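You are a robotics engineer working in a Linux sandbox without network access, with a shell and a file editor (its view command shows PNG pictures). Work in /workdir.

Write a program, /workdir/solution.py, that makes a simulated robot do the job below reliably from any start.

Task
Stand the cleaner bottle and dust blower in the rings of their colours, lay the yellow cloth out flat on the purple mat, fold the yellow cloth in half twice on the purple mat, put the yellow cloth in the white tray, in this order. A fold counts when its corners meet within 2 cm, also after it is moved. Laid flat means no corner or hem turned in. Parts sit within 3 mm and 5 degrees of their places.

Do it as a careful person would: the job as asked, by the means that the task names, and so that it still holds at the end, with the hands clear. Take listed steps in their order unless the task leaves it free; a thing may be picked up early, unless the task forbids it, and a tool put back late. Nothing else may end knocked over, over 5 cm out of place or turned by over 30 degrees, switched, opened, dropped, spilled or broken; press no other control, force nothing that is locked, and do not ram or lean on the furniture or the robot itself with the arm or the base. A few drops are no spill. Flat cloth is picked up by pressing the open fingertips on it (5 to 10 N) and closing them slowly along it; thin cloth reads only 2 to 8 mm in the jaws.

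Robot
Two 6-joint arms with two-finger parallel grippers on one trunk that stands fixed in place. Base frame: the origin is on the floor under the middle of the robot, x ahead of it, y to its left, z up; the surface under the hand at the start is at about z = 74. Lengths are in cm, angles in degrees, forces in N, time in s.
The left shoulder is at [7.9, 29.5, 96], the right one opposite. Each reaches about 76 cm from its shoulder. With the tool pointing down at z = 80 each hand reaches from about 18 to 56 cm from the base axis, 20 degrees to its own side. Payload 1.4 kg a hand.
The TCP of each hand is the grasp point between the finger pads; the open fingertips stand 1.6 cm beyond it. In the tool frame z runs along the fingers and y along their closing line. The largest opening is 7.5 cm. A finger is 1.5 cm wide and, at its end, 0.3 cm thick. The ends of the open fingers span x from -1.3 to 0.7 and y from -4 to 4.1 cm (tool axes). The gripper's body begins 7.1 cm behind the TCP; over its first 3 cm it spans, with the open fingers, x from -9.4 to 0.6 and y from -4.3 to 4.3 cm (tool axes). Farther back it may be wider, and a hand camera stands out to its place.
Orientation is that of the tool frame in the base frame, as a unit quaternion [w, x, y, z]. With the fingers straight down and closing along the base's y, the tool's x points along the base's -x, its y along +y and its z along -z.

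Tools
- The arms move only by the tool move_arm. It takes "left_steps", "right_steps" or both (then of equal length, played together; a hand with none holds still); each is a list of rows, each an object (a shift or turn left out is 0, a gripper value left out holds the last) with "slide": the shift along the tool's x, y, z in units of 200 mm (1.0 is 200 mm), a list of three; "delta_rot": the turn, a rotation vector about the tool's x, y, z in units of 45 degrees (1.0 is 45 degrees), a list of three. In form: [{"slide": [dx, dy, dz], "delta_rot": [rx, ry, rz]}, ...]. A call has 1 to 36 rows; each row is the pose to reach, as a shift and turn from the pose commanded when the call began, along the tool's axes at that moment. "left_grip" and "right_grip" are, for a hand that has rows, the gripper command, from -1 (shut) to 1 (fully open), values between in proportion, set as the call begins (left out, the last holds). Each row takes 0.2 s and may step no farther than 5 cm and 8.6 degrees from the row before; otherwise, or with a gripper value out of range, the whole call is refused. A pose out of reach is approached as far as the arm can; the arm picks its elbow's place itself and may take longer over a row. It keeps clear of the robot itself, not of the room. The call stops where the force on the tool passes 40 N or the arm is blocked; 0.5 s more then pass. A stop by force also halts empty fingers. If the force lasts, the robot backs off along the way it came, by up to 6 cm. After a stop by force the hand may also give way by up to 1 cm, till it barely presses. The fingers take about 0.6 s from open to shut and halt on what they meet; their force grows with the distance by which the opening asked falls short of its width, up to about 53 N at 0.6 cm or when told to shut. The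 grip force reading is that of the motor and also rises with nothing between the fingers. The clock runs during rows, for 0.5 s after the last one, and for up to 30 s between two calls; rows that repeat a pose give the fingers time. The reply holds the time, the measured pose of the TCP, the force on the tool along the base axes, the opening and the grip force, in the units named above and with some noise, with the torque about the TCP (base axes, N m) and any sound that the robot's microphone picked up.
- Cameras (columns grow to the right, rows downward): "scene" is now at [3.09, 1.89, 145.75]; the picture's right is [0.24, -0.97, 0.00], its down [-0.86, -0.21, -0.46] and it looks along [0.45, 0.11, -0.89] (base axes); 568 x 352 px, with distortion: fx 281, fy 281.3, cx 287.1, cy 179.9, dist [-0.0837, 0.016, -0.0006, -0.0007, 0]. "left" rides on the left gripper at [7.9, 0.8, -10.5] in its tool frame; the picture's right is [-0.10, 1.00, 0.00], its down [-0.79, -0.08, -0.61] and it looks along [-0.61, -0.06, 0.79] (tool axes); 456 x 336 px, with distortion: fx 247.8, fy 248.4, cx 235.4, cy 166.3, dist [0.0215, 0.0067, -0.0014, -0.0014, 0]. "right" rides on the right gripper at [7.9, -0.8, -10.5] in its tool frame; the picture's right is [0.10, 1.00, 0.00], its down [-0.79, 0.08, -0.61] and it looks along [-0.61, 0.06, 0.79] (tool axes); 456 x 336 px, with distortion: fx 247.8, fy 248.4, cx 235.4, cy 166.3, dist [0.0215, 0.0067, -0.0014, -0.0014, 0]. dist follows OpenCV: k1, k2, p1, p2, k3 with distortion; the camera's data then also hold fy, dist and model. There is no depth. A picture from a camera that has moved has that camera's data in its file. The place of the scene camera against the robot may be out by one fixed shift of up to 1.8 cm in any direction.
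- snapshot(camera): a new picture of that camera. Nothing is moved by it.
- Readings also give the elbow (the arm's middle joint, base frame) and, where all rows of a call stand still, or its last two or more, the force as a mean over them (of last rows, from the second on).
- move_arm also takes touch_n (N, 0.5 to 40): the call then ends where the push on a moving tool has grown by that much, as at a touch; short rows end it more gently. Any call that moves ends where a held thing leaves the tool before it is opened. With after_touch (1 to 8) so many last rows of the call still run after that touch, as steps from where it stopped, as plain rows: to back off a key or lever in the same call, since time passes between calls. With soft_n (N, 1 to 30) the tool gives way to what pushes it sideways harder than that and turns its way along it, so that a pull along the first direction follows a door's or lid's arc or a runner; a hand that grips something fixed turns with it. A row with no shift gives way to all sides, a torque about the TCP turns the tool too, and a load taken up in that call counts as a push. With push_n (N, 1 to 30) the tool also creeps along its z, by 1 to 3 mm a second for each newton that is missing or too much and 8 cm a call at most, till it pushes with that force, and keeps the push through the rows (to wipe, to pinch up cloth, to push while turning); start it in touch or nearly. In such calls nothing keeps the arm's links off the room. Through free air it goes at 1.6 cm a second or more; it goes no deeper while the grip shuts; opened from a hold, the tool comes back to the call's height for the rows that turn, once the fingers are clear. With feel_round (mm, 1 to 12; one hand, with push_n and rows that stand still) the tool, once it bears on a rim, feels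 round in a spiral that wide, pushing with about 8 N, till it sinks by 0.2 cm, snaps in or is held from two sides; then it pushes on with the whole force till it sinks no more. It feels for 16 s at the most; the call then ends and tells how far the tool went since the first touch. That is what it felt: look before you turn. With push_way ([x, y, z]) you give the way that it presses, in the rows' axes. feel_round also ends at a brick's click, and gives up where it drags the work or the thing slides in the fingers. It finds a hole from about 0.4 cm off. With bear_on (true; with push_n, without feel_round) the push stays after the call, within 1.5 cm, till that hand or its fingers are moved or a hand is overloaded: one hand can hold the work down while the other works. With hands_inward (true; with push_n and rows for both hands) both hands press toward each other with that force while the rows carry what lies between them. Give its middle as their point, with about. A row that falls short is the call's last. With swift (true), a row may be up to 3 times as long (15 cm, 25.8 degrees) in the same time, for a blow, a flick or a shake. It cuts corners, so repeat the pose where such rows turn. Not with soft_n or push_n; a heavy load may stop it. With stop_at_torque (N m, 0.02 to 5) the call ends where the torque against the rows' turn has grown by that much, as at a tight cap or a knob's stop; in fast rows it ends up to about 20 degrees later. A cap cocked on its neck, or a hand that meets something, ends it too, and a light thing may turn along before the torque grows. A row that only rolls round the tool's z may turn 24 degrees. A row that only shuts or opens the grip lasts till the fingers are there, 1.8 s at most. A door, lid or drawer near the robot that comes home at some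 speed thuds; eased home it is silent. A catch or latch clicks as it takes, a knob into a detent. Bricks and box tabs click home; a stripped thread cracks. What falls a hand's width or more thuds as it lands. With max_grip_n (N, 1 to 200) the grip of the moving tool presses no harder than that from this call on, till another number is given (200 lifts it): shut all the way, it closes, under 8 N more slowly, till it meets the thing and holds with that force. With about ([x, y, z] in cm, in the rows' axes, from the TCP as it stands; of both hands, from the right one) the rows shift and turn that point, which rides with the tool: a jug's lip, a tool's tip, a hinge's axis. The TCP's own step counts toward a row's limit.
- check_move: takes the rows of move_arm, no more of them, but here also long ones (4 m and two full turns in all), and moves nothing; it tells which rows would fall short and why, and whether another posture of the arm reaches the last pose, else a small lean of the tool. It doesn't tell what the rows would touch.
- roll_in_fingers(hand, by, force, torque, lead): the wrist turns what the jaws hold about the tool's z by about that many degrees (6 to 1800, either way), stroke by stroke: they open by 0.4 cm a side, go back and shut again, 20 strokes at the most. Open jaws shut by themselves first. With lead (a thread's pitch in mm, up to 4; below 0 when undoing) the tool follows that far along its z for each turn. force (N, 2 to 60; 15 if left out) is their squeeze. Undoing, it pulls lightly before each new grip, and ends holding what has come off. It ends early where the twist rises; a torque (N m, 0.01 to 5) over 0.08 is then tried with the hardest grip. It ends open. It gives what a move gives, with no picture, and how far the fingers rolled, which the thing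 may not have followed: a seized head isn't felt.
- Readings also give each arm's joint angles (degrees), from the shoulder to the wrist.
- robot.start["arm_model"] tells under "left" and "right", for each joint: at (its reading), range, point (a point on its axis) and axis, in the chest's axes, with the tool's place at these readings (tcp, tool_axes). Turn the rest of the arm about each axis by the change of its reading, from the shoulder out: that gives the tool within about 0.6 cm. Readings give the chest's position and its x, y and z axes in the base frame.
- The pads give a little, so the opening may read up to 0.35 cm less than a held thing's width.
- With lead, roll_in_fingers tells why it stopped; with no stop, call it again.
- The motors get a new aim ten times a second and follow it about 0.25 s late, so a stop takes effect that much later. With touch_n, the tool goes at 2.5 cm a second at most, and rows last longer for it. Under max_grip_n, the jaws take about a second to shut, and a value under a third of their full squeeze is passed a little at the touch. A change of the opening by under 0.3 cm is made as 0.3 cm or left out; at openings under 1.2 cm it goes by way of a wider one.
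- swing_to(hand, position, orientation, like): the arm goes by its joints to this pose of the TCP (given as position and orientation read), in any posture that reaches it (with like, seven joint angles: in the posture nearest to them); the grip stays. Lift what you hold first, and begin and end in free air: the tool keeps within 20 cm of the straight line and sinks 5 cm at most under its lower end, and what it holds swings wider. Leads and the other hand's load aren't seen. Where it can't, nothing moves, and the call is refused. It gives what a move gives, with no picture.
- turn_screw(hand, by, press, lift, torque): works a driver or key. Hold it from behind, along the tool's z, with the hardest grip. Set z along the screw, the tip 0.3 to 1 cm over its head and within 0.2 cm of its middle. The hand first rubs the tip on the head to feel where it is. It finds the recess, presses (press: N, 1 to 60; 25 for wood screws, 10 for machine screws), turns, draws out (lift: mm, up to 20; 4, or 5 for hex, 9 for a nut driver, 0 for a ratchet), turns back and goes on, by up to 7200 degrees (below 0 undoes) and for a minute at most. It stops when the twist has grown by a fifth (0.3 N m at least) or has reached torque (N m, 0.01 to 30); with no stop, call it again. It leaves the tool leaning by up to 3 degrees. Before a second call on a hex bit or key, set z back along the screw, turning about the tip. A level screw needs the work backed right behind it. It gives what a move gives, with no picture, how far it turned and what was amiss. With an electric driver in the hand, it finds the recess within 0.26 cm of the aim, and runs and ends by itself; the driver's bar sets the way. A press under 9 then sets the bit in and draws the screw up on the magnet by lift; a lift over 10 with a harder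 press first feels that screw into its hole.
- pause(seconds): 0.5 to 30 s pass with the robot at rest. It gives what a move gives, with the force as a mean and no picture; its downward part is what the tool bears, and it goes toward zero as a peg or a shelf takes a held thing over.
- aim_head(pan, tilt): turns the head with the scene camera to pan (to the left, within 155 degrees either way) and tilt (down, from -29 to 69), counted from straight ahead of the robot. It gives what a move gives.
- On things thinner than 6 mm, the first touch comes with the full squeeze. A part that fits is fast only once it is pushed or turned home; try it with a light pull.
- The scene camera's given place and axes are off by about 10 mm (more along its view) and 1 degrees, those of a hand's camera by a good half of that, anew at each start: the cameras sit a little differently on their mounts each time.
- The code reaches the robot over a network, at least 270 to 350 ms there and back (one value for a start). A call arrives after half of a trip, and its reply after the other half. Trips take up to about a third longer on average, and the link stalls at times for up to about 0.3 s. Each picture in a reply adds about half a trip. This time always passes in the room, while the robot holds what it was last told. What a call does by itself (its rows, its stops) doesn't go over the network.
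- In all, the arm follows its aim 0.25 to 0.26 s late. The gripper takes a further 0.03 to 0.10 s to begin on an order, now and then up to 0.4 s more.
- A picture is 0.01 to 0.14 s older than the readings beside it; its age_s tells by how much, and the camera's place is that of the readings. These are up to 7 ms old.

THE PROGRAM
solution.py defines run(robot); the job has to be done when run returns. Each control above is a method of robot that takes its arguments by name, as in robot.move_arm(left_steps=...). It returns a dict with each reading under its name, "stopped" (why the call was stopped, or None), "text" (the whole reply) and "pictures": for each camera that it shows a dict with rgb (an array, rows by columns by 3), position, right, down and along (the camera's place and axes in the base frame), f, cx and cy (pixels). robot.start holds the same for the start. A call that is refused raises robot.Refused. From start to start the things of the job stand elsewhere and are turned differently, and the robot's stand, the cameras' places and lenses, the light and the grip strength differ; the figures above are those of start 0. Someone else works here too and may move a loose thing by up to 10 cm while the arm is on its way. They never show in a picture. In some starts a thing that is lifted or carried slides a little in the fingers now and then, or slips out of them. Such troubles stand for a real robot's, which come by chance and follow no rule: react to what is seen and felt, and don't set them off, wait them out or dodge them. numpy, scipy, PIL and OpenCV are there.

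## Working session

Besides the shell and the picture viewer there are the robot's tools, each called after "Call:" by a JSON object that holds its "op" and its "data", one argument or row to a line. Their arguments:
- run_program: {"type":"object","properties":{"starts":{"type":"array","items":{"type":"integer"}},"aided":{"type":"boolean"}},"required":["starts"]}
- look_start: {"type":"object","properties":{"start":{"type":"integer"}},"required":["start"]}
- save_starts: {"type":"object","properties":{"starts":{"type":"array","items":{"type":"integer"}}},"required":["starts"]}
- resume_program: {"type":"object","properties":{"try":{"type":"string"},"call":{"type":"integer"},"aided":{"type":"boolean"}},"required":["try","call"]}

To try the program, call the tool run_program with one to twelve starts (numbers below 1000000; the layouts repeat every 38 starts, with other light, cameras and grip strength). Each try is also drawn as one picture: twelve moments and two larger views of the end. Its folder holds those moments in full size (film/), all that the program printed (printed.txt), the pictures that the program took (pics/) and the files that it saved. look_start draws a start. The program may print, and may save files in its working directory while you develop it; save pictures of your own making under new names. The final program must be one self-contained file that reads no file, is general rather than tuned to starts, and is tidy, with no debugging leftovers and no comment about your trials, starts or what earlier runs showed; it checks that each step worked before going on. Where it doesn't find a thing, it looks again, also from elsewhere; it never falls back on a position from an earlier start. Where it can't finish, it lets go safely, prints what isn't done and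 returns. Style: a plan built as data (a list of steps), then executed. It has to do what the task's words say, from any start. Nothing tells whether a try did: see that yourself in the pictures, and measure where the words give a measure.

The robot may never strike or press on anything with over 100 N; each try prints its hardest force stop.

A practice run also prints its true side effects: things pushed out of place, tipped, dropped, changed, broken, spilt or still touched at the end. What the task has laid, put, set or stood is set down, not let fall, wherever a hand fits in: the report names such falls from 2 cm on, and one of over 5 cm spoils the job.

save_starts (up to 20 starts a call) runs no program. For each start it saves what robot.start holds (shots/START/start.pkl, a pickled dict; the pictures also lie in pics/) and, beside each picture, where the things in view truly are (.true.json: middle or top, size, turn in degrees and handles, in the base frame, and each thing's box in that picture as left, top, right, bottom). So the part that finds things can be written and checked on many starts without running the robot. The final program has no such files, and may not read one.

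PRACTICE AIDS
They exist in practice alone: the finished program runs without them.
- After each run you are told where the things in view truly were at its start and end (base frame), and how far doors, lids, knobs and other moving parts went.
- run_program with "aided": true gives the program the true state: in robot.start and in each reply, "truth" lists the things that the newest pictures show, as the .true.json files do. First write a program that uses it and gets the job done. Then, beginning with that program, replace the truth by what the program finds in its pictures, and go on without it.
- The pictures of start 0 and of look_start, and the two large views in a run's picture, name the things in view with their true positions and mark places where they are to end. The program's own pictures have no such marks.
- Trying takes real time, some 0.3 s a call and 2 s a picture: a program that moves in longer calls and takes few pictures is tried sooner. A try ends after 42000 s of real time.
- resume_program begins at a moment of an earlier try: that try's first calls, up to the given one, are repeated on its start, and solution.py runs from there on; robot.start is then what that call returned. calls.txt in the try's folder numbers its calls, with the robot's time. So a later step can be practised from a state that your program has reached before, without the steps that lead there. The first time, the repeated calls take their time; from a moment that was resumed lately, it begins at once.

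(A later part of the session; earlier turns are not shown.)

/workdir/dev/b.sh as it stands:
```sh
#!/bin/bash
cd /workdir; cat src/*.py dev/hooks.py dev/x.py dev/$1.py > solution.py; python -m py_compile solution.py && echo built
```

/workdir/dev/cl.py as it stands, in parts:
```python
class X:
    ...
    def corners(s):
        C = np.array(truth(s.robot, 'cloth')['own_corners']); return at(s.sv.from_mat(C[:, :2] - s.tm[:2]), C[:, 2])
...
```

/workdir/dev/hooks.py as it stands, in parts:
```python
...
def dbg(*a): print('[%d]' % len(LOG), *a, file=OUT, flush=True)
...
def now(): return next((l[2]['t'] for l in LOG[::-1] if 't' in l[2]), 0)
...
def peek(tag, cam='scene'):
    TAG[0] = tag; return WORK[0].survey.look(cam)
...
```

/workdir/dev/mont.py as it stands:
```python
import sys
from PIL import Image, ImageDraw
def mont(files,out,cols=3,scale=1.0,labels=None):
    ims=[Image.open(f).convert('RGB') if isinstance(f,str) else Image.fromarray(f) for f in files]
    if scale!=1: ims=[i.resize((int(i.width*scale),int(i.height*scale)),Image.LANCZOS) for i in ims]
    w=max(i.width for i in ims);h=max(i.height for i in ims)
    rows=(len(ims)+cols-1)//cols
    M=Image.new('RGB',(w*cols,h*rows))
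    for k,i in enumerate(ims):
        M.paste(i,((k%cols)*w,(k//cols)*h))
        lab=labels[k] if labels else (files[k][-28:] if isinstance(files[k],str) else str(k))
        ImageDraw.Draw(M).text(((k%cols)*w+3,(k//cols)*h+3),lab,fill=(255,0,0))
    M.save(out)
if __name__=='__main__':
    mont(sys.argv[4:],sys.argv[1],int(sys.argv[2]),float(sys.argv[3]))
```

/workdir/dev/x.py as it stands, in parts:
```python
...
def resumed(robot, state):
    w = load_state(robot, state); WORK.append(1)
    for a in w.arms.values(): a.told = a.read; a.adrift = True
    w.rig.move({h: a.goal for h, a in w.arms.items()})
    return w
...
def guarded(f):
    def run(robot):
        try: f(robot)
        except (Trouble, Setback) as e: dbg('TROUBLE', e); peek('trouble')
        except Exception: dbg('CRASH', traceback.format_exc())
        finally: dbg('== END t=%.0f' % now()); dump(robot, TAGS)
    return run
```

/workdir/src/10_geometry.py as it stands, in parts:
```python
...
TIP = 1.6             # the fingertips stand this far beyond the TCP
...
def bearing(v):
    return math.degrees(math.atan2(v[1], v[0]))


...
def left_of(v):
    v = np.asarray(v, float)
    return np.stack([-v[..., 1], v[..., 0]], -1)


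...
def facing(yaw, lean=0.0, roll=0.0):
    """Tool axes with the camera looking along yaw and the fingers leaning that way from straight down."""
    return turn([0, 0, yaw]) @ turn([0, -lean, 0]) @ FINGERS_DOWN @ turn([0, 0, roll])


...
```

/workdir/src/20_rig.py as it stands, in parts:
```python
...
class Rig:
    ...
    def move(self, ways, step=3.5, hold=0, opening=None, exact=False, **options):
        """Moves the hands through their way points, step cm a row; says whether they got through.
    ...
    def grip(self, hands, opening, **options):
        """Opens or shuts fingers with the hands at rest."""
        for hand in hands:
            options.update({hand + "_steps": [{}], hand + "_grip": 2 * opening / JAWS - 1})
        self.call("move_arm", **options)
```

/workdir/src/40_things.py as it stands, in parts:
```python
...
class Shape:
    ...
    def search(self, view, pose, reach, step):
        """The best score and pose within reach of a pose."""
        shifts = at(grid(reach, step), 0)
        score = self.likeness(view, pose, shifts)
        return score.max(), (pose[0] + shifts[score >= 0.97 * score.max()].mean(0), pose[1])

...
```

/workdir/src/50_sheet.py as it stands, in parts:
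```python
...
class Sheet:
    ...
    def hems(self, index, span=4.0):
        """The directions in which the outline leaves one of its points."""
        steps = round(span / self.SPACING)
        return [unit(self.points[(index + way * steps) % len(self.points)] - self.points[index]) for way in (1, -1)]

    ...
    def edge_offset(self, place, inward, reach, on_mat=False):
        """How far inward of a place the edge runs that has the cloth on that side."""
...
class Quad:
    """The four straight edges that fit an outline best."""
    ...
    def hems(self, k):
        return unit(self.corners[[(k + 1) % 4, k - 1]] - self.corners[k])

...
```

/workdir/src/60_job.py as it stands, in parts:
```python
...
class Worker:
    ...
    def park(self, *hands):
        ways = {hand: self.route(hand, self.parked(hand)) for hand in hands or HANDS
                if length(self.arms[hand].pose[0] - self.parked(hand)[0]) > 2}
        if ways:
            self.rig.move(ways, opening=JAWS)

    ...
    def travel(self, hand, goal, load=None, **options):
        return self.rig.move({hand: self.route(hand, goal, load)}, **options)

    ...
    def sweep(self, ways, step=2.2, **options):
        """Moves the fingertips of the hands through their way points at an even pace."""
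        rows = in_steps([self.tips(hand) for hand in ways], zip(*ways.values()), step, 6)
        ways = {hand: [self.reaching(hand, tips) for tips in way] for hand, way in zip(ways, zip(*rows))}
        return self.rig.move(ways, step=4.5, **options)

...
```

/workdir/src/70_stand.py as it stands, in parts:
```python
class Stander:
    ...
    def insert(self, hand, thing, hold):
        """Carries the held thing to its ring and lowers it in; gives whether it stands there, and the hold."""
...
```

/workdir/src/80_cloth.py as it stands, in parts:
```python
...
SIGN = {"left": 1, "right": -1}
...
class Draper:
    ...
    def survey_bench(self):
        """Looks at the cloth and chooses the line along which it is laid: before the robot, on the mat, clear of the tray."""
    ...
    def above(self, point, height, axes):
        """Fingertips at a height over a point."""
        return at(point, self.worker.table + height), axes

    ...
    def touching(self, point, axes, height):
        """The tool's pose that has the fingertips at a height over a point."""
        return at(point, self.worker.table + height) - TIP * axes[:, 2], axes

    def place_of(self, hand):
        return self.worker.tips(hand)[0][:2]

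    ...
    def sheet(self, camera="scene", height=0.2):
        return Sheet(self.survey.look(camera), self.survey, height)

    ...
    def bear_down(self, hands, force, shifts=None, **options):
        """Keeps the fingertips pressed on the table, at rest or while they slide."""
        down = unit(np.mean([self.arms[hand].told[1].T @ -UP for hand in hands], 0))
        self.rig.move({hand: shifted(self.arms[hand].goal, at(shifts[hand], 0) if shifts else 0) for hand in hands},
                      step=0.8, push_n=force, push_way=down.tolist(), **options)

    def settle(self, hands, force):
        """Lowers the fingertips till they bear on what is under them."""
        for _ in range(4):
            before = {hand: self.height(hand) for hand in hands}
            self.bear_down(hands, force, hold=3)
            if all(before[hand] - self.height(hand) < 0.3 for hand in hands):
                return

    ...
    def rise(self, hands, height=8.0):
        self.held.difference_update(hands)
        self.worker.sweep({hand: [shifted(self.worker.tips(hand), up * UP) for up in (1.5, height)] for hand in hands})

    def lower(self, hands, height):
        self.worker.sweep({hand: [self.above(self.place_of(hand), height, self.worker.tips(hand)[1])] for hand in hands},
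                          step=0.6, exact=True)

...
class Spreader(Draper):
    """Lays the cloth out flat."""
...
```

View /workdir/view/a.png

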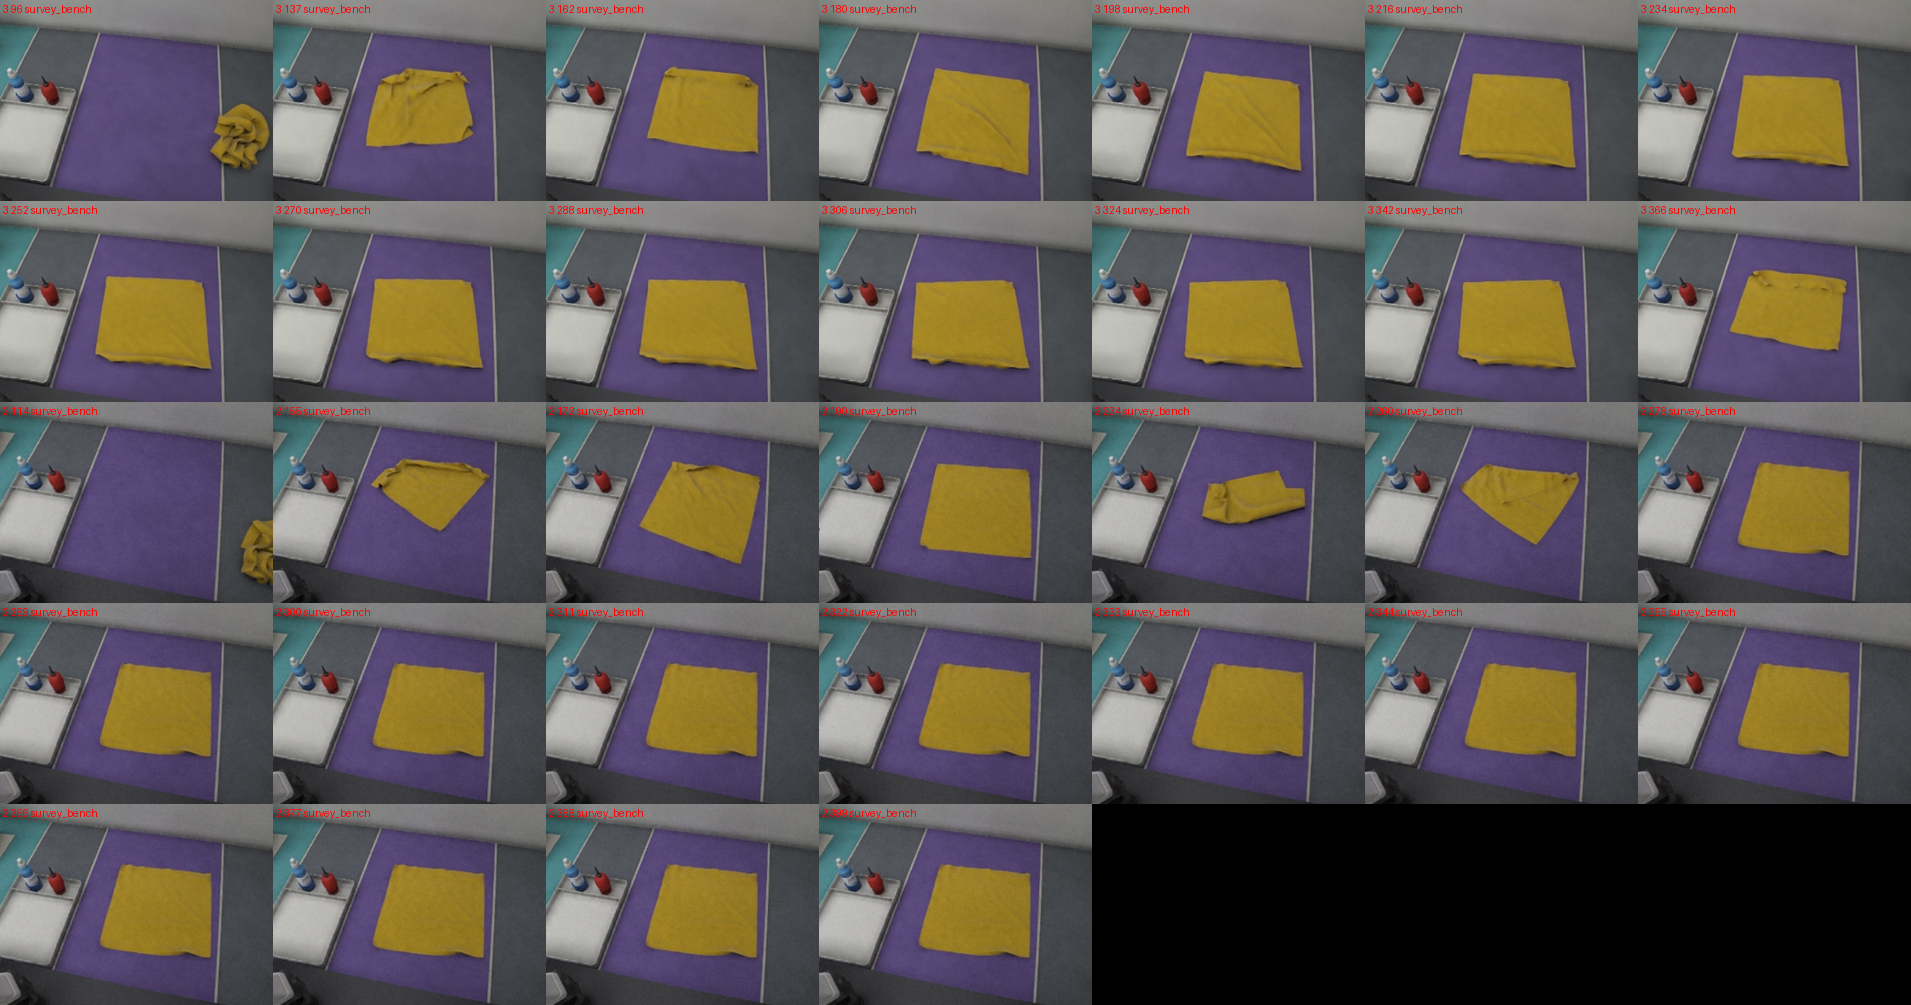

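```bash
cd /workdir && cat > dev/s.sh <<'E'
#!/bin/bash
# short log of runs
for r in "$@"; do echo "#### $r"; grep -E "^\[[0-9]+\] (--|==|  !!|   flat\?|   STOPPED|   REACH|   lying|CRASH|TROUBLE|   unbr)" runs/$r/dbg.txt | grep -v "stood\|trail" | sed -e 's/the commanded pose is now.*//' -e 's/stopped in row//' -e 's/ragged/r/; s/blunt/b/; s/share//; s/sides//; s/False/F/' | cut -c1-150; done
E
chmod +x dev/s.sh; dev/s.sh 052_start2 052_start9 | head -130
```

```text
#### 052_start2
[114]    flat? F  0.26  [28.4 18.5 17.7 12.2] r 1.8 b 3.2 mid [ 39.8 -36.3] yaw 7
[114] -- open_out (0) t=196
[148] -- lay_forward (32.15) t=300
[155]    flat? F  0.65  [34.5 34.8 17.9 32.3] r 2.1 b 2.8 mid [57.3  4.3] yaw -14
[165] -- lay_forward (29.45) t=349
[172]    flat? F  0.94  [36.9 34.4 31.  35.5] r 1.3 b 1.5 mid [49.5  1.5] yaw -5
[182] -- lay_backward (32.20) t=395
[190]    flat? True  1.02  [35.9 35.9 35.4 35.8] r 0.8 b 1.1 mid [48.8  0.5] yaw 6
[190] == FLAT t=423 t=423 open 0.99 top 2.0 (64.9 23.4 0.2) (66.1 -11.1 2.0) (33.1 -14.6 1.2) (30.0 19.9 1.5)  [34.6 33.2 34.5 35.1]
[190] -- fold_away () t=423
[191]    lying flat  [35.9 35.9 35.4 35.9] r 0.8 b 1.1 mid [48.8  0.5] yaw 6
[205]   !! SETBACK the yellow cloth is not where it was seen edge_offset<corner_near<g<far_corners
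[217]    lying folded  [18.2 36.1 17.1 35.5] r 0.8 b 0.6 mid [48.7 -0.8] yaw 6
[217] == FOLD1 max 2.33  L 2.33 (-1.2 -1.9 0.6) R 0.94 (0.4 0.8 0.3)
[217] -- fold_across () t=474
[218]    lying folded  [18.2 36.1 17.1 35.5] r 0.9 b 0.6 mid [48.7 -0.8] yaw 6
[228]   !! SETBACK the yellow cloth is not where it was seen edge_offset<corner_near<g<fold_across
[228] -- put_down () t=493
[234]    flat? F  0.45  [20.4 25.2 15.8 39.5] r 3.1 b 2.8 mid [52.8  2.2] yaw 22
[234] -- open_out (0) t=505
[253] -- lay_forward (30.95) t=565
[260]    flat? F  0.69  [35.7 38.3 14.7 36. ] r 1.3 b 2.2 mid [53.5  5.1] yaw -12
[270] -- lay_backward (32.20) t=611
[278]    flat? F  0.99  [34.2 35.1 36.1 36. ] r 1.1 b 1.7 mid [49.   0.5] yaw 5
[282]   !! SETBACK the yellow cloth is not where it was seen edge_offset<corner_near<g<pinch_hem
[282] -- put_down () t=650
[289]    flat? F  0.99  [34.2 35.1 36.1 36. ] r 1.1 b 1.7 mid [49.   0.5] yaw 5
[293]   !! SETBACK the yellow cloth is not where it was seen edge_offset<corner_near<g<pinch_hem
[293] -- put_down () t=678
[300]    flat? F  0.99  [34.2 35.1 36.2 36. ] r 1.1 b 1.7 mid [49.   0.5] yaw 5
[304]   !! SETBACK the yellow cloth is not where it was seen edge_offset<corner_near<g<pinch_hem
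[304] -- put_down () t=705
[311]    flat? F  0.99  [34.2 35.1 36.1 36. ] r 1.1 b 1.7 mid [49.   0.5] yaw 5
[315]   !! SETBACK the yellow cloth is not where it was seen edge_offset<corner_near<g<pinch_hem
[315] -- put_down () t=732
[322]    flat? F  0.99  [34.2 35.1 36.1 36. ] r 1.2 b 1.7 mid [49.   0.5] yaw 5
[326]   !! SETBACK the yellow cloth is not where it was seen edge_offset<corner_near<g<pinch_hem
[326] -- put_down () t=758
[333]    flat? F  0.99  [34.2 35.1 36.2 36. ] r 1.1 b 1.6 mid [49.   0.5] yaw 5
[337]   !! SETBACK the yellow cloth is not where it was seen edge_offset<corner_near<g<pinch_hem
[337] -- put_down () t=785
[344]    flat? F  0.99  [34.2 35.1 36.2 36. ] r 1.1 b 1.7 mid [49.   0.5] yaw 5
[348]   !! SETBACK the yellow cloth is not where it was seen edge_offset<corner_near<g<pinch_hem
[348] -- put_down () t=812
[355]    flat? F  0.99  [34.2 35.1 36.1 36. ] r 1.1 b 1.7 mid [49.   0.5] yaw 5
[359]   !! SETBACK the yellow cloth is not where it was seen edge_offset<corner_near<g<pinch_hem
[359] -- put_down () t=838
[366]    flat? F  0.99  [34.2 35.1 36.1 36. ] r 1.1 b 1.7 mid [49.   0.5] yaw 5
[370]   !! SETBACK the yellow cloth is not where it was seen edge_offset<corner_near<g<pinch_hem
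[370] -- put_down () t=865
[377]    flat? F  0.99  [34.2 35.1 36.1 36. ] r 1.1 b 1.7 mid [49.   0.5] yaw 5
[381]   !! SETBACK the yellow cloth is not where it was seen edge_offset<corner_near<g<pinch_hem
[381] -- put_down () t=892
[388]    flat? F  0.99  [34.2 35.1 36.1 36. ] r 1.1 b 1.7 mid [49.   0.5] yaw 5
[392]   !! SETBACK the yellow cloth is not where it was seen edge_offset<corner_near<g<pinch_hem
[392] -- put_down () t=918
[399]    flat? F  0.99  [34.2 35.1 36.1 36. ] r 1.1 b 1.7 mid [49.   0.5] yaw 5
[403]   !! SETBACK the yellow cloth is not where it was seen edge_offset<corner_near<g<pinch_hem
[403] -- put_down () t=945
[409] == END t=960
#### 052_start9
[86]    flat? F  0.24  [21.4 12.8 25.6 12.2] r 2.5 b 2.1 mid [ 46.7 -38.8] yaw -21
[86] -- open_out (0) t=141
[119] -- lay_forward (29.47) t=231
[126]    flat? F  0.63  [30.6 25.1 23.5 35.7] r 2.3 b 2.2 mid [55.8  5.9] yaw -24
[136]    STOPPED  3 (right hand): the held thing left the tool; 
[144] -- lay_forward (29.07) t=295
[151]    flat? F  0.88  [33.3 34.2 31.1 35.4] r 2.2 b 2.9 mid [50.7 -0.5] yaw 0
[168] -- lay_forward (30.40) t=359
[175]    flat? F  0.90  [32.  35.7 32.9 35. ] r 2.1 b 3.1 mid [50.4  0.7] yaw -3
[185] -- lay_backward (32.20) t=402
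[193]    flat? True  0.99  [34.4 35.6 35.5 35.8] r 0.9 b 0.6 mid [46.5 -0.6] yaw -2
[193] == FLAT t=429 t=429 open 0.99 top 1.5 (29.5 17.9 0.8) (29.9 -17.0 0.1) (63.0 -19.4 0.1) (64.8 15.9 0.1)  [34.9 33.2 35.4 35.4]
[193] -- fold_away () t=429
[194]    lying flat  [34.4 35.6 35.5 35.8] r 0.9 b 0.6 mid [46.5 -0.6] yaw -2
[208]   !! SETBACK the yellow cloth is not where it was seen edge_offset<corner_near<g<far_corners
[209]   !! SETBACK the yellow cloth is not where it was seen edge_offset<corner_near<g<far_corners
[221]    lying folded  [17.9 35.3 17.9 36. ] r 0.4 b 0.5 mid [44.  -2.4] yaw -4
[221] == FOLD1 max 2.17  L 1.72 (1.6 -0.5 0.4) R 2.17 (1.2 -0.2 1.8)
[221] -- fold_across () t=479
[222]    lying folded  [17.9 35.3 17.9 36. ] r 0.4 b 0.5 mid [44.  -2.4] yaw -4
[241]    unbrushed max 3.74 (-1.3 1.1 2.3) (1.1 -1.5 1.1) (1.4 0.3 0.3) (-1.2 0.0 0.1)
[241] -- brush () t=516
[245]    lying folded twice  [19.1 16.9 18.2 18.2] r 2.1 b 2.3 mid [44.6 -6.4] yaw 1
[245] == FOLD2 max 4.17 (-1.6 1.0 2.5) (1.4 -1.4 0.7) (1.4 0.5 0.1) (-1.2 -0.1 0.1)
[245]   !! SETBACK the yellow cloth does not lie folded twice on the mat lying<lying<fold_across<g
[245] -- put_down () t=529
[246]    flat? F  0.26  [19.1 16.9 18.1 18.2] r 2.1 b 2.3 mid [44.6 -6.4] yaw 1
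[246] -- open_out (0) t=529
[280] -- lay_forward (30.16) t=623
[287]    flat? F  0.30  [13.2 33.5 10.4 31.8] r 2.6 b 2.2 mid [62.8 -0.1] yaw 1
[287] -- open_out (1) t=645
[320] -- lay_forward (23.17) t=728
[327]    flat? F  0.27  [ 5.2 28.1 16.1 35. ] r 4.4 b 2.6 mid [60.4  2.4] yaw 3
[327] -- open_out (2) t=751
[359] -- lay_forward (22.35) t=843
[366]    flat? F  0.74  [33.6 23.9 32.2 36. ] r 3.1 b 2.1 mid [47.8  1.4] yaw -3
[376] -- lay_forward (29.68) t=887
[383]    flat? F  0.90  [30.5 35.9 32.8 34.9] r 1.5 b 1.9 mid [50.2 -0.5] yaw 0
[393] -- lay_backward (32.20) t=930
[401]    flat? F  1.00  [35.2 35.6 35.5 35.6] r 0.9 b 1.3 mid [47.1  0.3] yaw 1
[412] -- lay_backward (32.20) t=981
[420]    flat? True  1.00  [35.4 35.5 35.7 35.3] r 0.8 b 1.2 mid [47.4  0.2] yaw -1
[420] == FLAT t=1008 t=1008 open 0.99 top 0.9 (65.1 17.7 0.5) (30.4 16.6 0.1) (29.5 -17.2 0.1) (64.5 -17.6 0.1)  [34.7 33.8 35.  35.3]
[420] -- fold_away () t=1008
[421]    lying flat  [35.3 35.5 35.7 35.3] r 0.8 b 1.2 mid [47.4  0.2] yaw -1
[435]   !! SETBACK the yellow cloth is not where it was seen edge_offset<corner_near<g<far_corners
[436]   !! SETBACK the yellow cloth is not where it was seen edge_offset<corner_near<g<far_corners
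[448]    lying folded  [16.1 34.8 17.9 35.8] r 1.4 b 1.7 mid [44.6 -0.7] yaw 0
[448] == FOLD1 max 2.13  L 2.13 (-0.2 -2.0 0.7) R 1.17 (-0.6 -0.0 1.0)
[448] -- fold_across () t=1058
[449]    lying folded  [16.1 34.8 17.9 35.8] r 1.3 b 1.7 mid [44.6 -0.7] yaw 0
[468]    unbrushed max 3.31 (0.2 0.2 3.4) (0.6 -0.7 1.9) (-0.9 0.5 1.0) (0.0 0.1 0.1)
[468] -- brush () t=1095
[472]    lying folded twice  [17.8 18.2 17.8 18.5] r 1.2 b 1.4 mid [46.3 -3.8] yaw 5
[472] == FOLD2 max 3.55 (0.7 -0.0 3.5) (0.6 -0.5 2.4) (-0.9 0.5 1.3) (-0.3 0.1 0.1)
[472] -- draw_into_tray () t=1107
[473]    lying folded twice  [17.8 18.2 17.8 18.6] r 1.3 b 1.5 mid [46.3 -3.8] yaw 5
[487] == TRAY True max 3.67 (1.5 0.5 2.7) (0.5 -0.9 1.6) (-1.7 0.6 0.9) (-0.4 -0.2 0.5) t=1138
[487] == END t=1138
```

```bash
cd /workdir && cat > dev/seq.py <<'E'
# usage: seq.py N runs...: first N bench pictures of each run, one row each
import sys,pickle,numpy as np,cv2
sys.path.insert(0,'/workdir/dev')
from mont import mont
N=int(sys.argv[1]); ims=[];labs=[]; skip=int(sys.argv[2])
for run in sys.argv[3:]:
    D=pickle.load(open(f'/workdir/runs/{run}/log.pkl','rb')); L=D['log']
    P=[(t,n) for t,n in D['extra'] if L[n-1][1]['camera']=='scene' and t in('survey_bench','flat','folded','folded_twice','in_compartment','spy','trouble')][skip:skip+N]
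    for t,n in P:
        im=L[n-1][2]['pictures']['scene']['rgb']; ims.append(np.ascontiguousarray(cv2.resize(im[70:270,170:420],(375,300),interpolation=cv2.INTER_CUBIC))); labs.append(f'{run[9:]} {n}')
    for _ in range(N-len(P)): ims.append(np.zeros((300,375,3),np.uint8)); labs.append('')
mont(ims,'/workdir/view/a.png',N,min(1,1900/375/N),labs)
E
python dev/seq.py 8 1 052_start{0,1,4,5,6,7,8,10,27}
```

```text
(no output)
```

View /workdir/view/a.png

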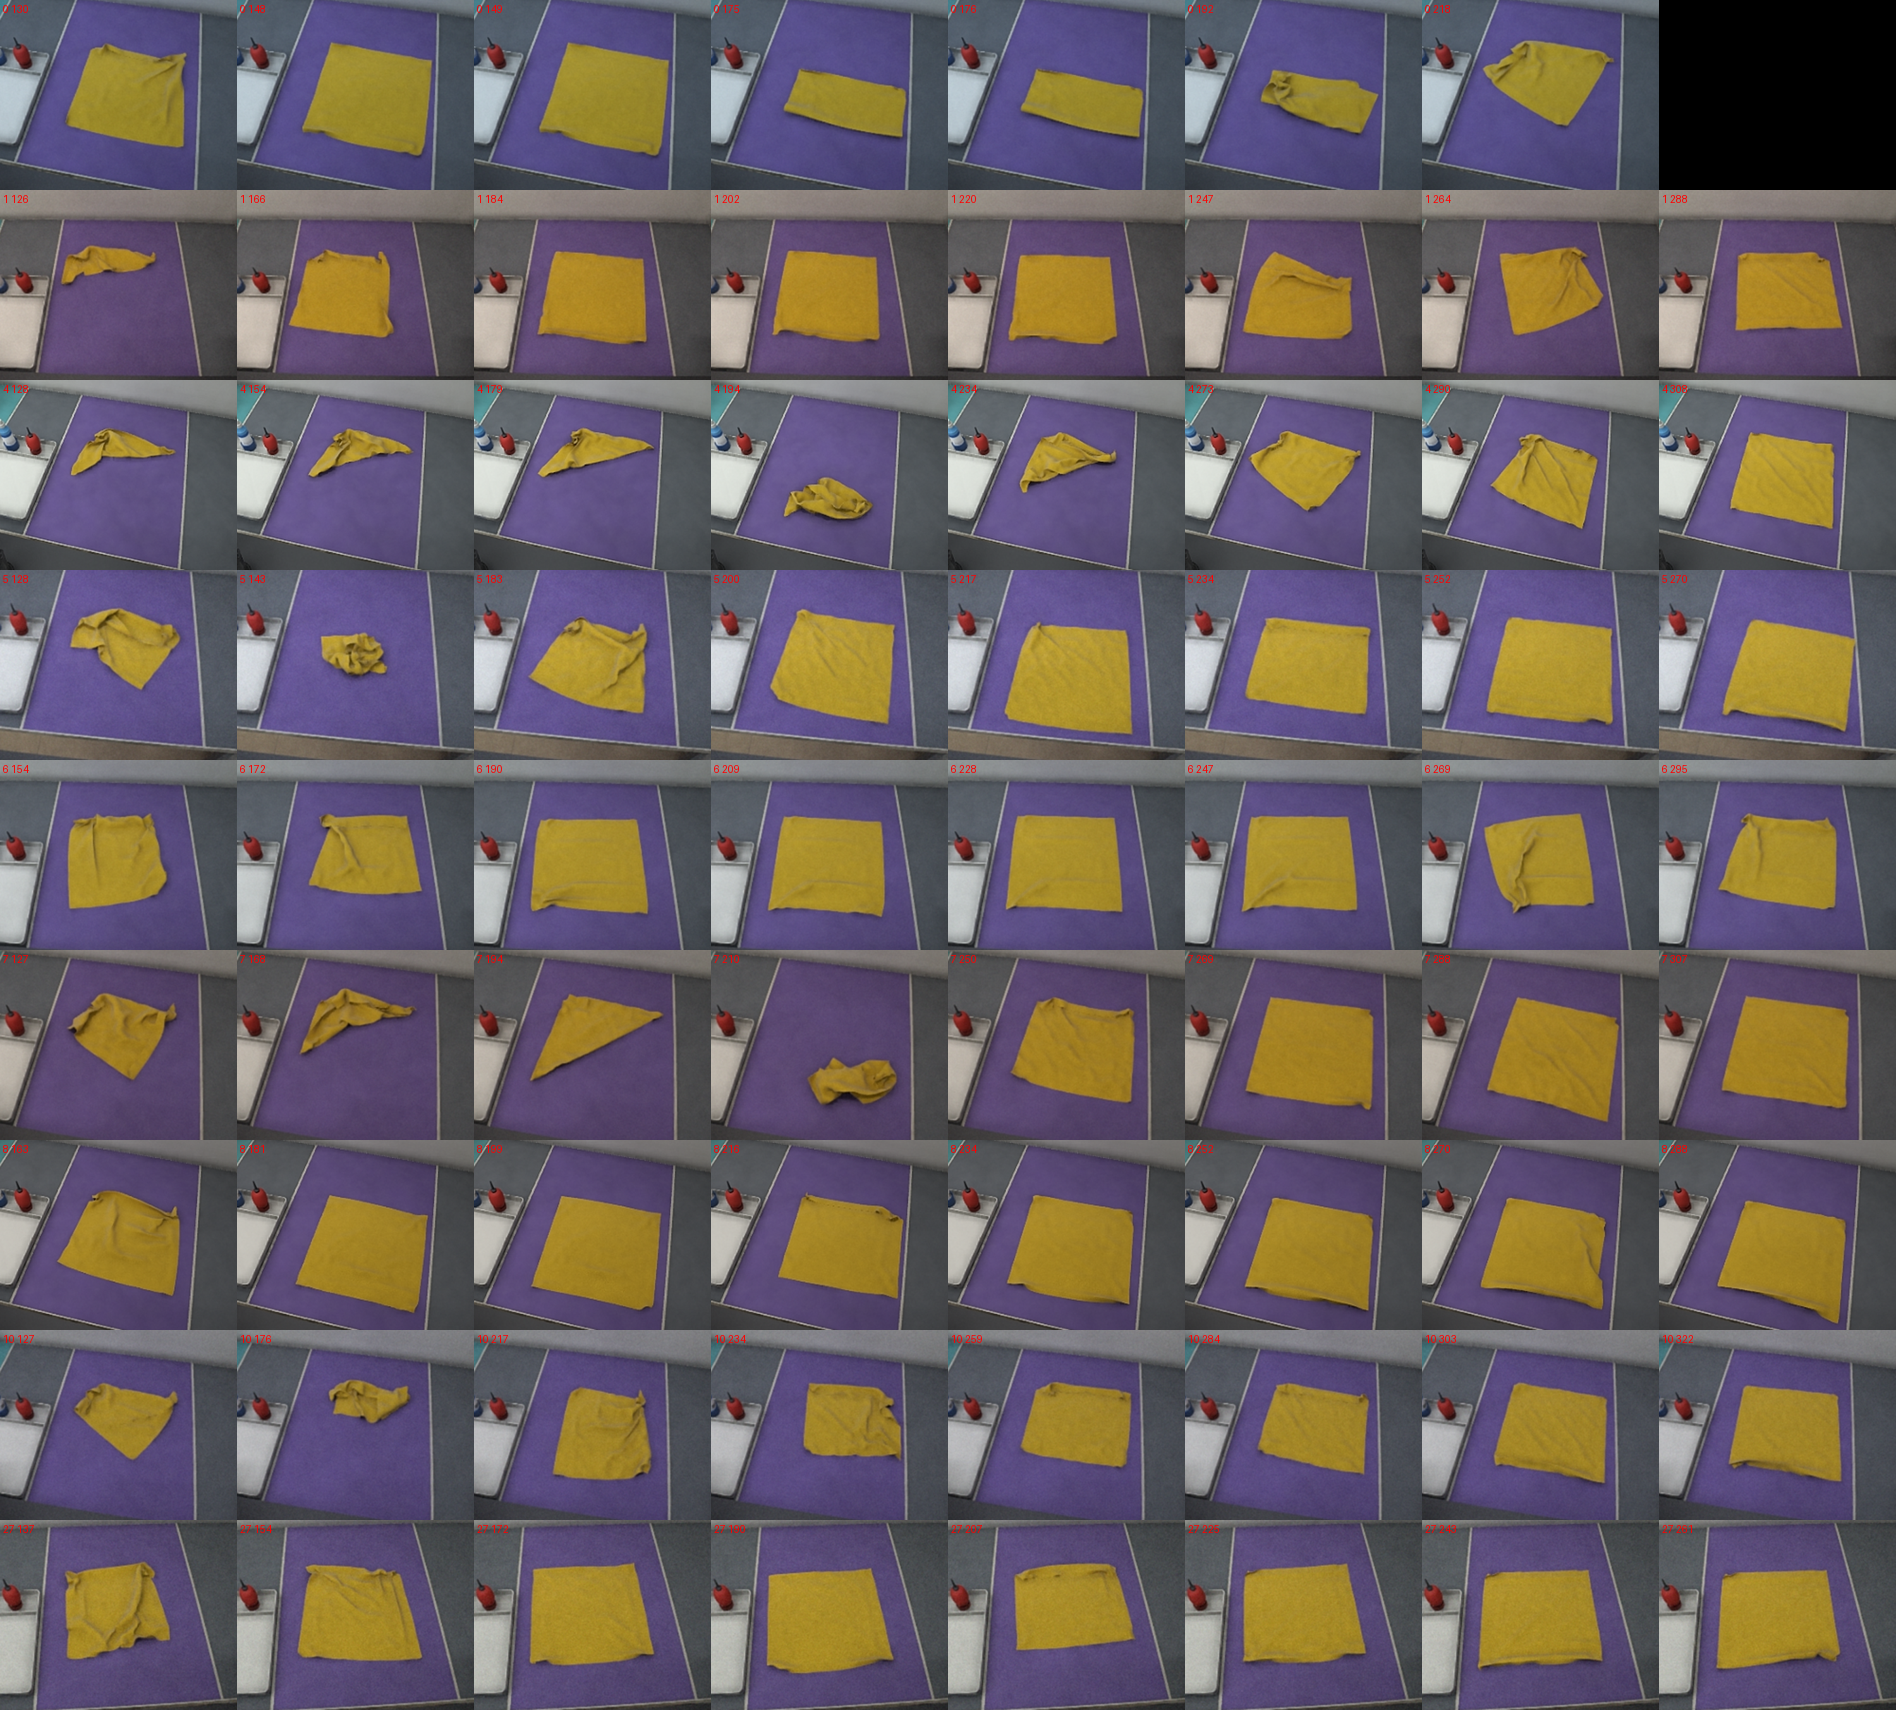

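```bash
cd /workdir && grep -H -A1 -B0 "lay_backward" runs/052_start*/dbg.txt | grep survey | awk -F'[/-]' '!seen[$2]++' | sed 's/runs.052_//; s/.dbg.txt-//; s/<survey_bench>//' | cut -c1-170; cat > dev/first.py <<'E'
# pictures right after the first backward lay-down: scene and the next two hand pictures
import sys,pickle,numpy as np,cv2,re
sys.path.insert(0,'/workdir/dev')
from mont import mont
ims=[];labs=[]
for run in sys.argv[1:]:
    D=pickle.load(open(f'/workdir/runs/{run}/log.pkl','rb')); L=D['log']
    n0=int(re.search(r'\[(\d+)\] -- lay_backward',open(f'/workdir/runs/{run}/dbg.txt').read()).group(1))
    P=[(t,n) for t,n in D['extra'] if n>n0]
    for cam in('left','scene','right'):
        t,n=next((t,n) for t,n in P if L[n-1][1]['camera']==cam); im=L[n-1][2]['pictures'][cam]['rgb']
        ims.append(np.ascontiguousarray(cv2.resize(im[110:255,190:387],(456,336),interpolation=cv2.INTER_CUBIC) if cam=='scene' else im)); labs.append(f'{run[9:]} {n} {t}')
mont(ims,'/workdir/view/a.png',6,.7,labs)
E
python dev/first.py 052_start{0,1,2,3,5,6,7,8,9,10,27}
```

```text
start0[148]    t=328 open 0.97 top 1.5 (30.4 21.5 0.3) (65.0 20.3 1.1) (63.2 -15.0 0.5) (28.7 -11.8 1.4) sides [34.6 35.4 34.7 33.3]
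start1[184]    t=431 open 0.97 top 1.4 (30.7 16.5 0.7) (30.2 -18.0 0.1) (62.7 -21.0 0.3) (65.3 13.6 0.2) sides [34.5 32.6 34.6 34.7]
start10[303]    t=736 open 0.93 top 2.1 (63.4 16.4 0.1) (62.7 -16.5 1.2) (30.9 -17.3 0.3) (30.2 16.5 0.7) sides [32.9 31.8 33.8 33.2]
start2[190]    t=423 open 0.99 top 2.0 (64.9 23.4 0.2) (66.1 -11.1 2.0) (33.1 -14.6 1.2) (30.0 19.9 1.5) sides [34.6 33.2 34.5 35.1]
start27[172]    t=383 open 0.97 top 1.7 (65.2 14.4 0.1) (65.6 -20.5 1.7) (32.9 -21.4 0.1) (30.8 12.1 0.1) sides [34.9 32.7 33.5 34.5]
start3[180]    t=397 open 0.96 top 1.6 (65.5 17.5 0.1) (32.8 16.7 0.1) (28.9 -17.3 0.1) (63.5 -17.8 0.2) sides [32.7 34.2 34.6 35.4]
start4[308]    t=768 open 0.94 top 1.6 (30.4 -14.3 0.1) (65.1 -12.5 0.6) (64.7 21.3 1.4) (30.4 20.1 0.8) sides [34.7 33.8 34.3 34.4]
start5[252]    t=624 open 0.96 top 1.4 (31.2 17.2 1.2) (30.7 -16.1 0.1) (64.4 -19.1 0.7) (65.2 15.4 1.2) sides [33.3 33.8 34.5 34. ]
start6[190]    t=413 open 0.95 top 1.5 (29.0 16.4 0.5) (63.1 18.2 0.6) (65.0 -16.3 0.1) (29.4 -17.1 0.8) sides [34.1 34.6 35.6 33.5]
start7[269]    t=701 open 0.99 top 2.3 (29.6 -16.5 0.9) (63.1 -15.8 2.3) (64.8 18.3 0.4) (29.5 18.1 1.4) sides [33.5 34.2 35.3 34.6]
start8[181]    t=363 open 0.98 top 1.0 (29.6 21.8 0.7) (28.6 -12.8 0.1) (62.9 -14.6 0.9) (65.0 20.4 0.1) sides [34.6 34.4 35.  35.4]
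start9[193]    t=429 open 0.99 top 1.5 (29.5 17.9 0.8) (29.9 -17.0 0.1) (63.0 -19.4 0.1) (64.8 15.9 0.1) sides [34.9 33.2 35.4 35.4]
```

View /workdir/view/a.png

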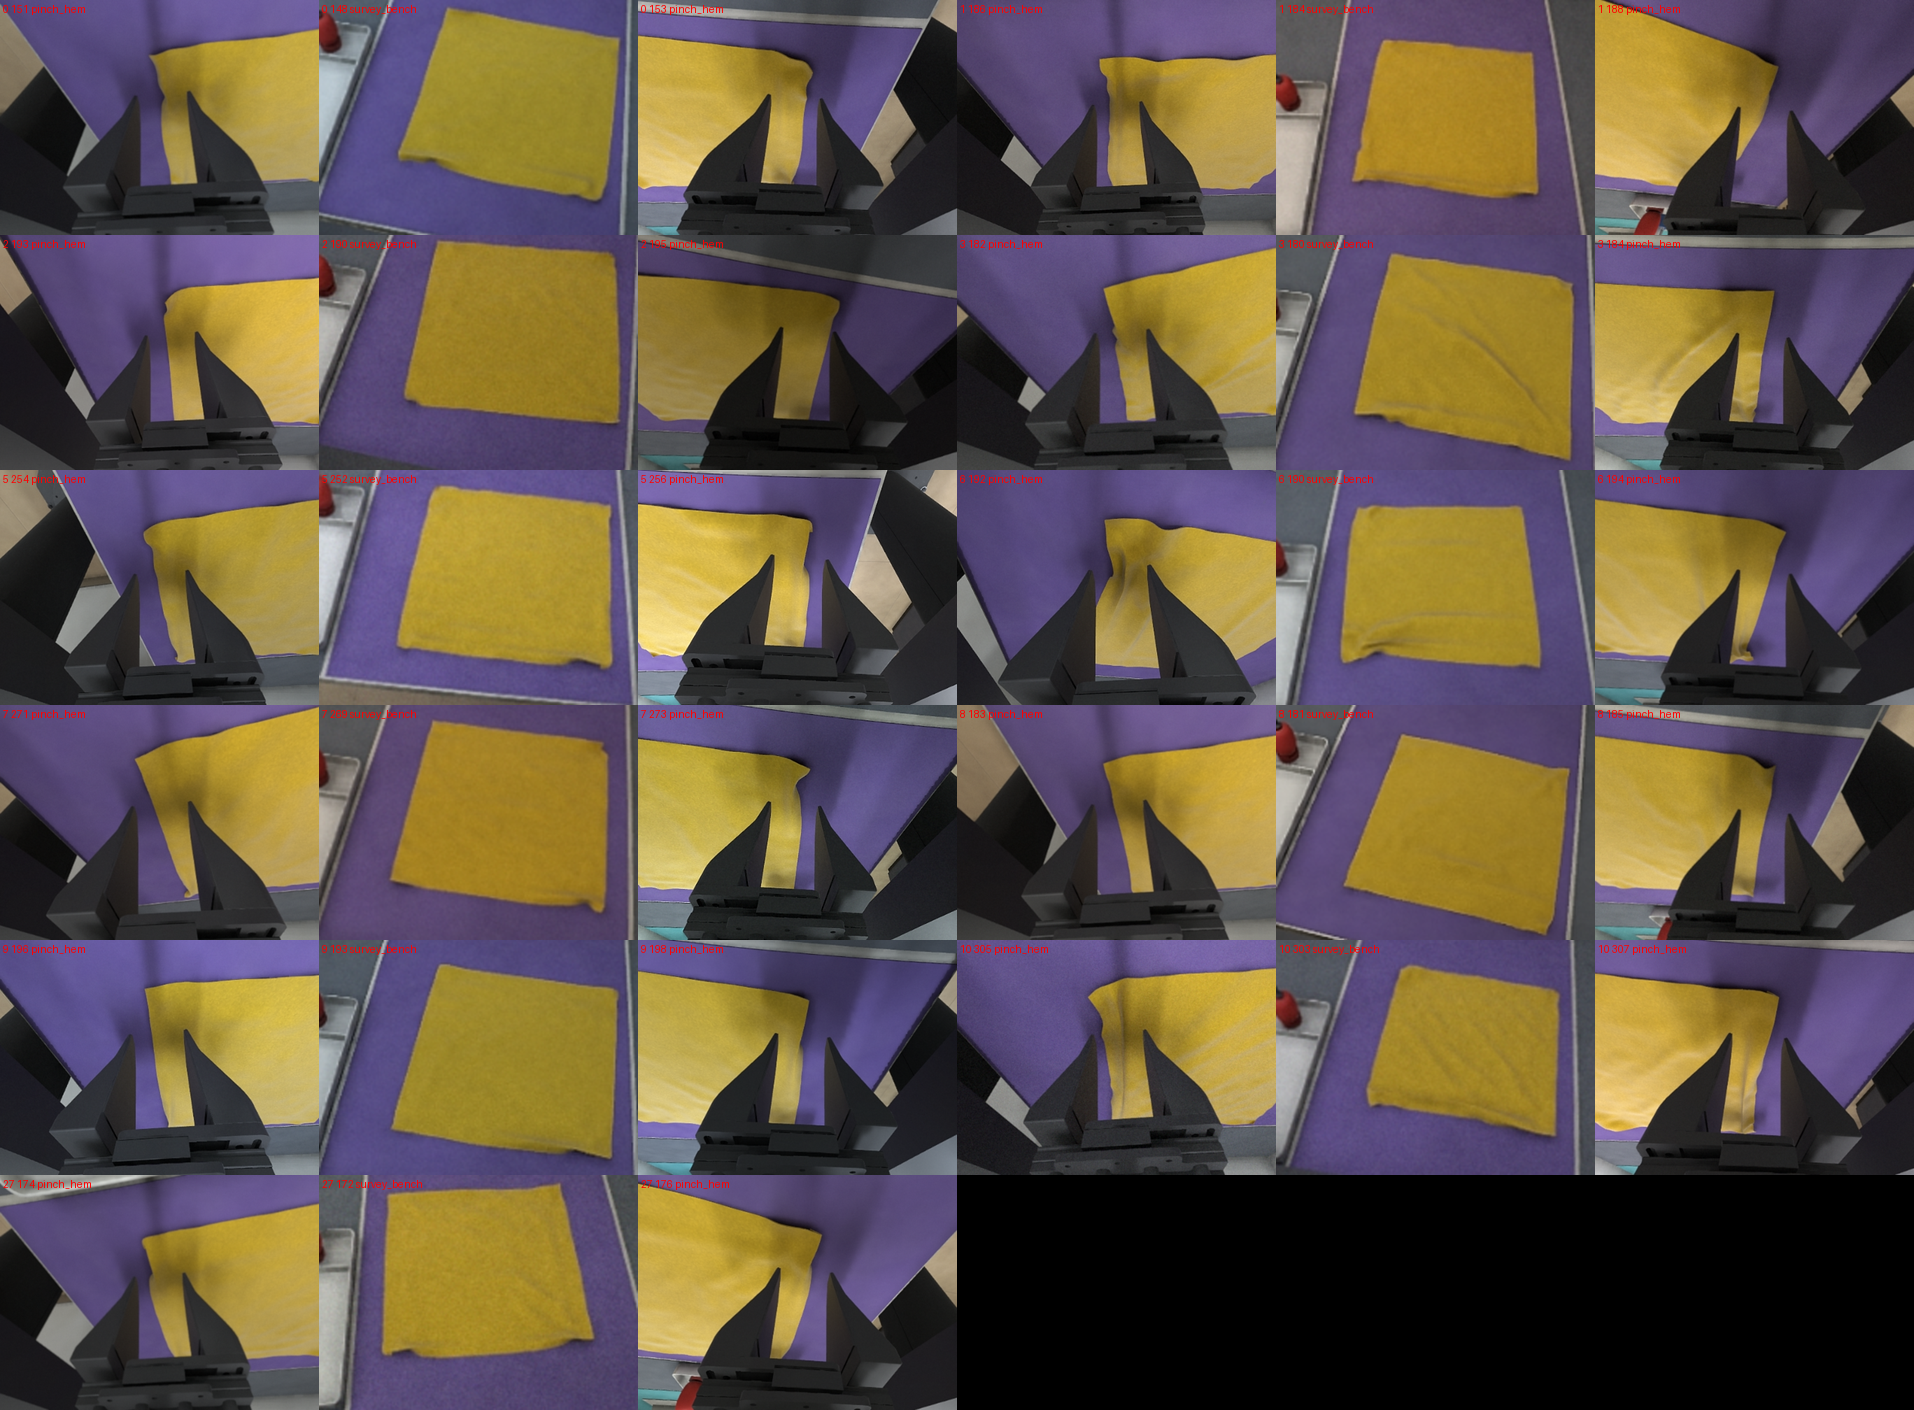

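```bash
cd /workdir && sed -n '/open_out (0)/,/lay_backward/p' runs/052_start8/dbg.txt | head -24 | cut -c1-170; sed -n '/FLAT/,/put_down/p' runs/052_start0/dbg.txt | cut -c1-170
cat > dev/e31.py <<'E'
def edge_pinch(d, h, place, along, gather, beyond=0.8, force=6, lean=8, **kw):
    "along: way the hand faces"
    inward = SIGN[h] * left_of(along); axes = facing(bearing(along), lean); opening = gather + beyond
    mid = lambda p: p + (gather - opening / 2) * inward
    d.worker.travel(h, d.touching(mid(place), axes, 5), opening=opening, hold=1, max_grip_n=200)
    place = place + d.sheet(h).edge_offset(place, inward, 2.5) * inward
    for height, step in ((2.0, 2), (0.7, 0.8)): d.rig.move({h: d.touching(mid(place), axes, height)}, step=step, exact=True)
    d.settle([h], force); p, a = d.arms[h].pose
    dbg('  landed off %.2f h %.2f gap %.2f' % (((p + TIP * a[:, 2])[:2] - mid(place)) @ inward, d.height(h), d.arms[h].gap))
    peek('down%.1f' % gather, h)
    d.bear_down([h], force, hold=7, opening=0, **kw); g0 = d.arms[h].gap
    d.worker.sweep({h: [d.above(d.place_of(h), 2, axes), d.above(d.place_of(h) + 2 * inward, 7, axes)]}, step=1.5)
    peek('up%.1f' % gather, h); dbg('gather', gather, h, 'gap', g0, d.arms[h].gap)
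    d.worker.sweep({h: [d.above(place + 0.2 * inward, 1.5, axes)]}); d.lower([h], 0.0); d.rig.grip([h], 3); d.rise([h], 6); peek('after%.1f' % gather, h)
def go(robot):
    w = resumed(robot, '052_start8/stood'); d = Spreader(w); sheet = d.survey_bench(); q = Quad(sheet, 0); dbg(q.corners)
    for h, k, gs in (('left', 3, (1.0, 1.5, 2.0)), ('right', 0, (1.25, 1.75, 2.5))):
        along = q.hems(k)[0 if h == 'left' else 1]
        for i, g in enumerate(gs):
            edge_pinch(d, h, q.corners[k] + (1.6 + 6 * i) * along, along, g)
        w.park(); peek('done')
run = guarded(go)
E
dev/b.sh e31
```

```text
[123] -- open_out (0) t=200
[131]    pinched right [ 32.5 -26. ] yaw -24 lean 8 gap 0.33
[131] -- trail () t=220
[135]   <open_out> t=237 open 0.33 top 4.9 (38.5 -29.3 0.9) (37.9 -7.2 0.1) (47.5 4.2 0.1) (38.7 -10.1 1.1) sides [22.1 14.9 16.8 19.2]
[145]    pinched right [47.3 -2.2] yaw 82 lean 16 gap 0.27
[145] -- trail () t=259
[149]   <open_out> t=276 open 0.40 top 4.1 (47.1 9.5 0.1) (39.7 -3.6 0.9) (45.4 -31.1 3.4) (30.9 -5.0 0.3) sides [15.1 28.2 30.  21.7]
[156]    pinched left [ 30.5 -12.7] yaw -58 lean 8 gap 0.26
[156] -- lay_forward (26.84) t=291
[156]    margin right -4.8 at [ 31.23 -16.11 101.05]
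[163]   <survey_bench> t=313 open 0.83 top 2.9 (36.6 24.5 0.7) (33.4 -11.1 0.1) (65.7 -9.4 0.9) (64.7 20.5 0.1) sides [35.7 32.4 29.9 28.4]
[163]    flat? False share 0.85 sides [29.6 31.4 35.  36.6] ragged 2.6 blunt 3.5 mid [50.3  1.6] yaw -8
[163]    hems 0.0:[37. 20.]-[ 34. -15.] 3.9:[ 34. -15.]-[ 66. -13.] 5.9:[66. 15.]-[37. 20.]
[165]    corner left guess off [ 0.4 -0.2] seen off [ 0.58 -0.56] z 0.7
[167]    corner right guess off [0.2 0.1] seen off [0.37 0.29] z 0.1
[173]    pinched left [37.9 18.1] yaw -105 lean 8 gap 0.18 right [ 35.3 -13.1] yaw 90 lean 8 gap 0.20
[173] -- lay_backward (32.20) t=335
[148] == FLAT t=328 t=328 open 0.97 top 1.5 (30.4 21.5 0.3) (65.0 20.3 1.1) (63.2 -15.0 0.5) (28.7 -11.8 1.4) sides [34.6 35.4 34.7 33.3]
[148] saved flat
[148] -- fold_away () t=328
[149]   <flat> t=328 open 0.97 top 1.5 (30.4 21.5 0.3) (65.0 20.3 1.1) (63.2 -15.0 0.5) (28.7 -11.8 1.4) sides [34.6 35.4 34.7 33.3]
[149]    lying flat sides [34.7 35.8 34.9 35.5] ragged 0.9 blunt 1.1 mid [47.1 -0.3] yaw -3
[151]    corner left guess off [0.4 0.5] seen off [0.9  0.04] z 0.3
[153]    corner right guess off [ 0.2 -1.7] seen off [ 0.03 -0.97] z 1.4
[159]    pinched left [32.4 15.9] yaw -93 lean 8 gap 0.22 right [ 30.4 -15.2] yaw 87 lean 8 gap 0.23
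[162]   !! SETBACK the yellow cloth is not where it was seen edge_offset<corner_near<g<far_corners
[163]   !! SETBACK the yellow cloth is not where it was seen edge_offset<corner_near<g<far_corners
[165]    corner left guess off [0.7 1.5] seen off [0.72 0.13] z 1.1
[166]    corner right guess off [1.2 0.6] seen off [ 0.11 -0.19] z 0.6
[175]   <folded> t=376 open 0.49 top 2.1 (53.0 19.1 1.9) (53.7 19.9 0.5) (50.8 -15.2 0.1) (51.5 -14.4 0.4) sides [ 1.8 35.2  1.1 33.5]
[175]    lying folded sides [17.6 35.4 16.8 35.8] ragged 0.8 blunt 1.0 mid [44.3 -1. ] yaw -4
[175] == FOLD1 max 1.76  L 1.76 (-0.7 -0.8 1.4) R 1.10 (0.7 0.8 0.3)
[175] -- fold_across () t=376
[176]   <folded> t=376 open 0.49 top 2.1 (53.0 19.1 1.9) (53.7 19.9 0.5) (50.8 -15.2 0.1) (51.5 -14.4 0.4) sides [ 1.8 35.2  1.1 33.5]
[176]    lying folded sides [17.6 35.4 16.8 35.8] ragged 0.8 blunt 1.0 mid [44.3 -1. ] yaw -4
[184]    pinched left [48.5 15.2] yaw -4 lean 25 gap 0.17
[186]   <fold_across> t=393 open 0.42 top 12.2 (52.8 22.0 11.6) (53.0 20.1 0.3) (49.4 -14.8 0.4) (53.4 -7.7 0.1) sides [11.5 35.   8.1 31.9]
[186]   !! SETBACK the yellow cloth is not where it was seen edge_offset<corner_near<g<fold_across
[186] -- put_down () t=393
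built
```

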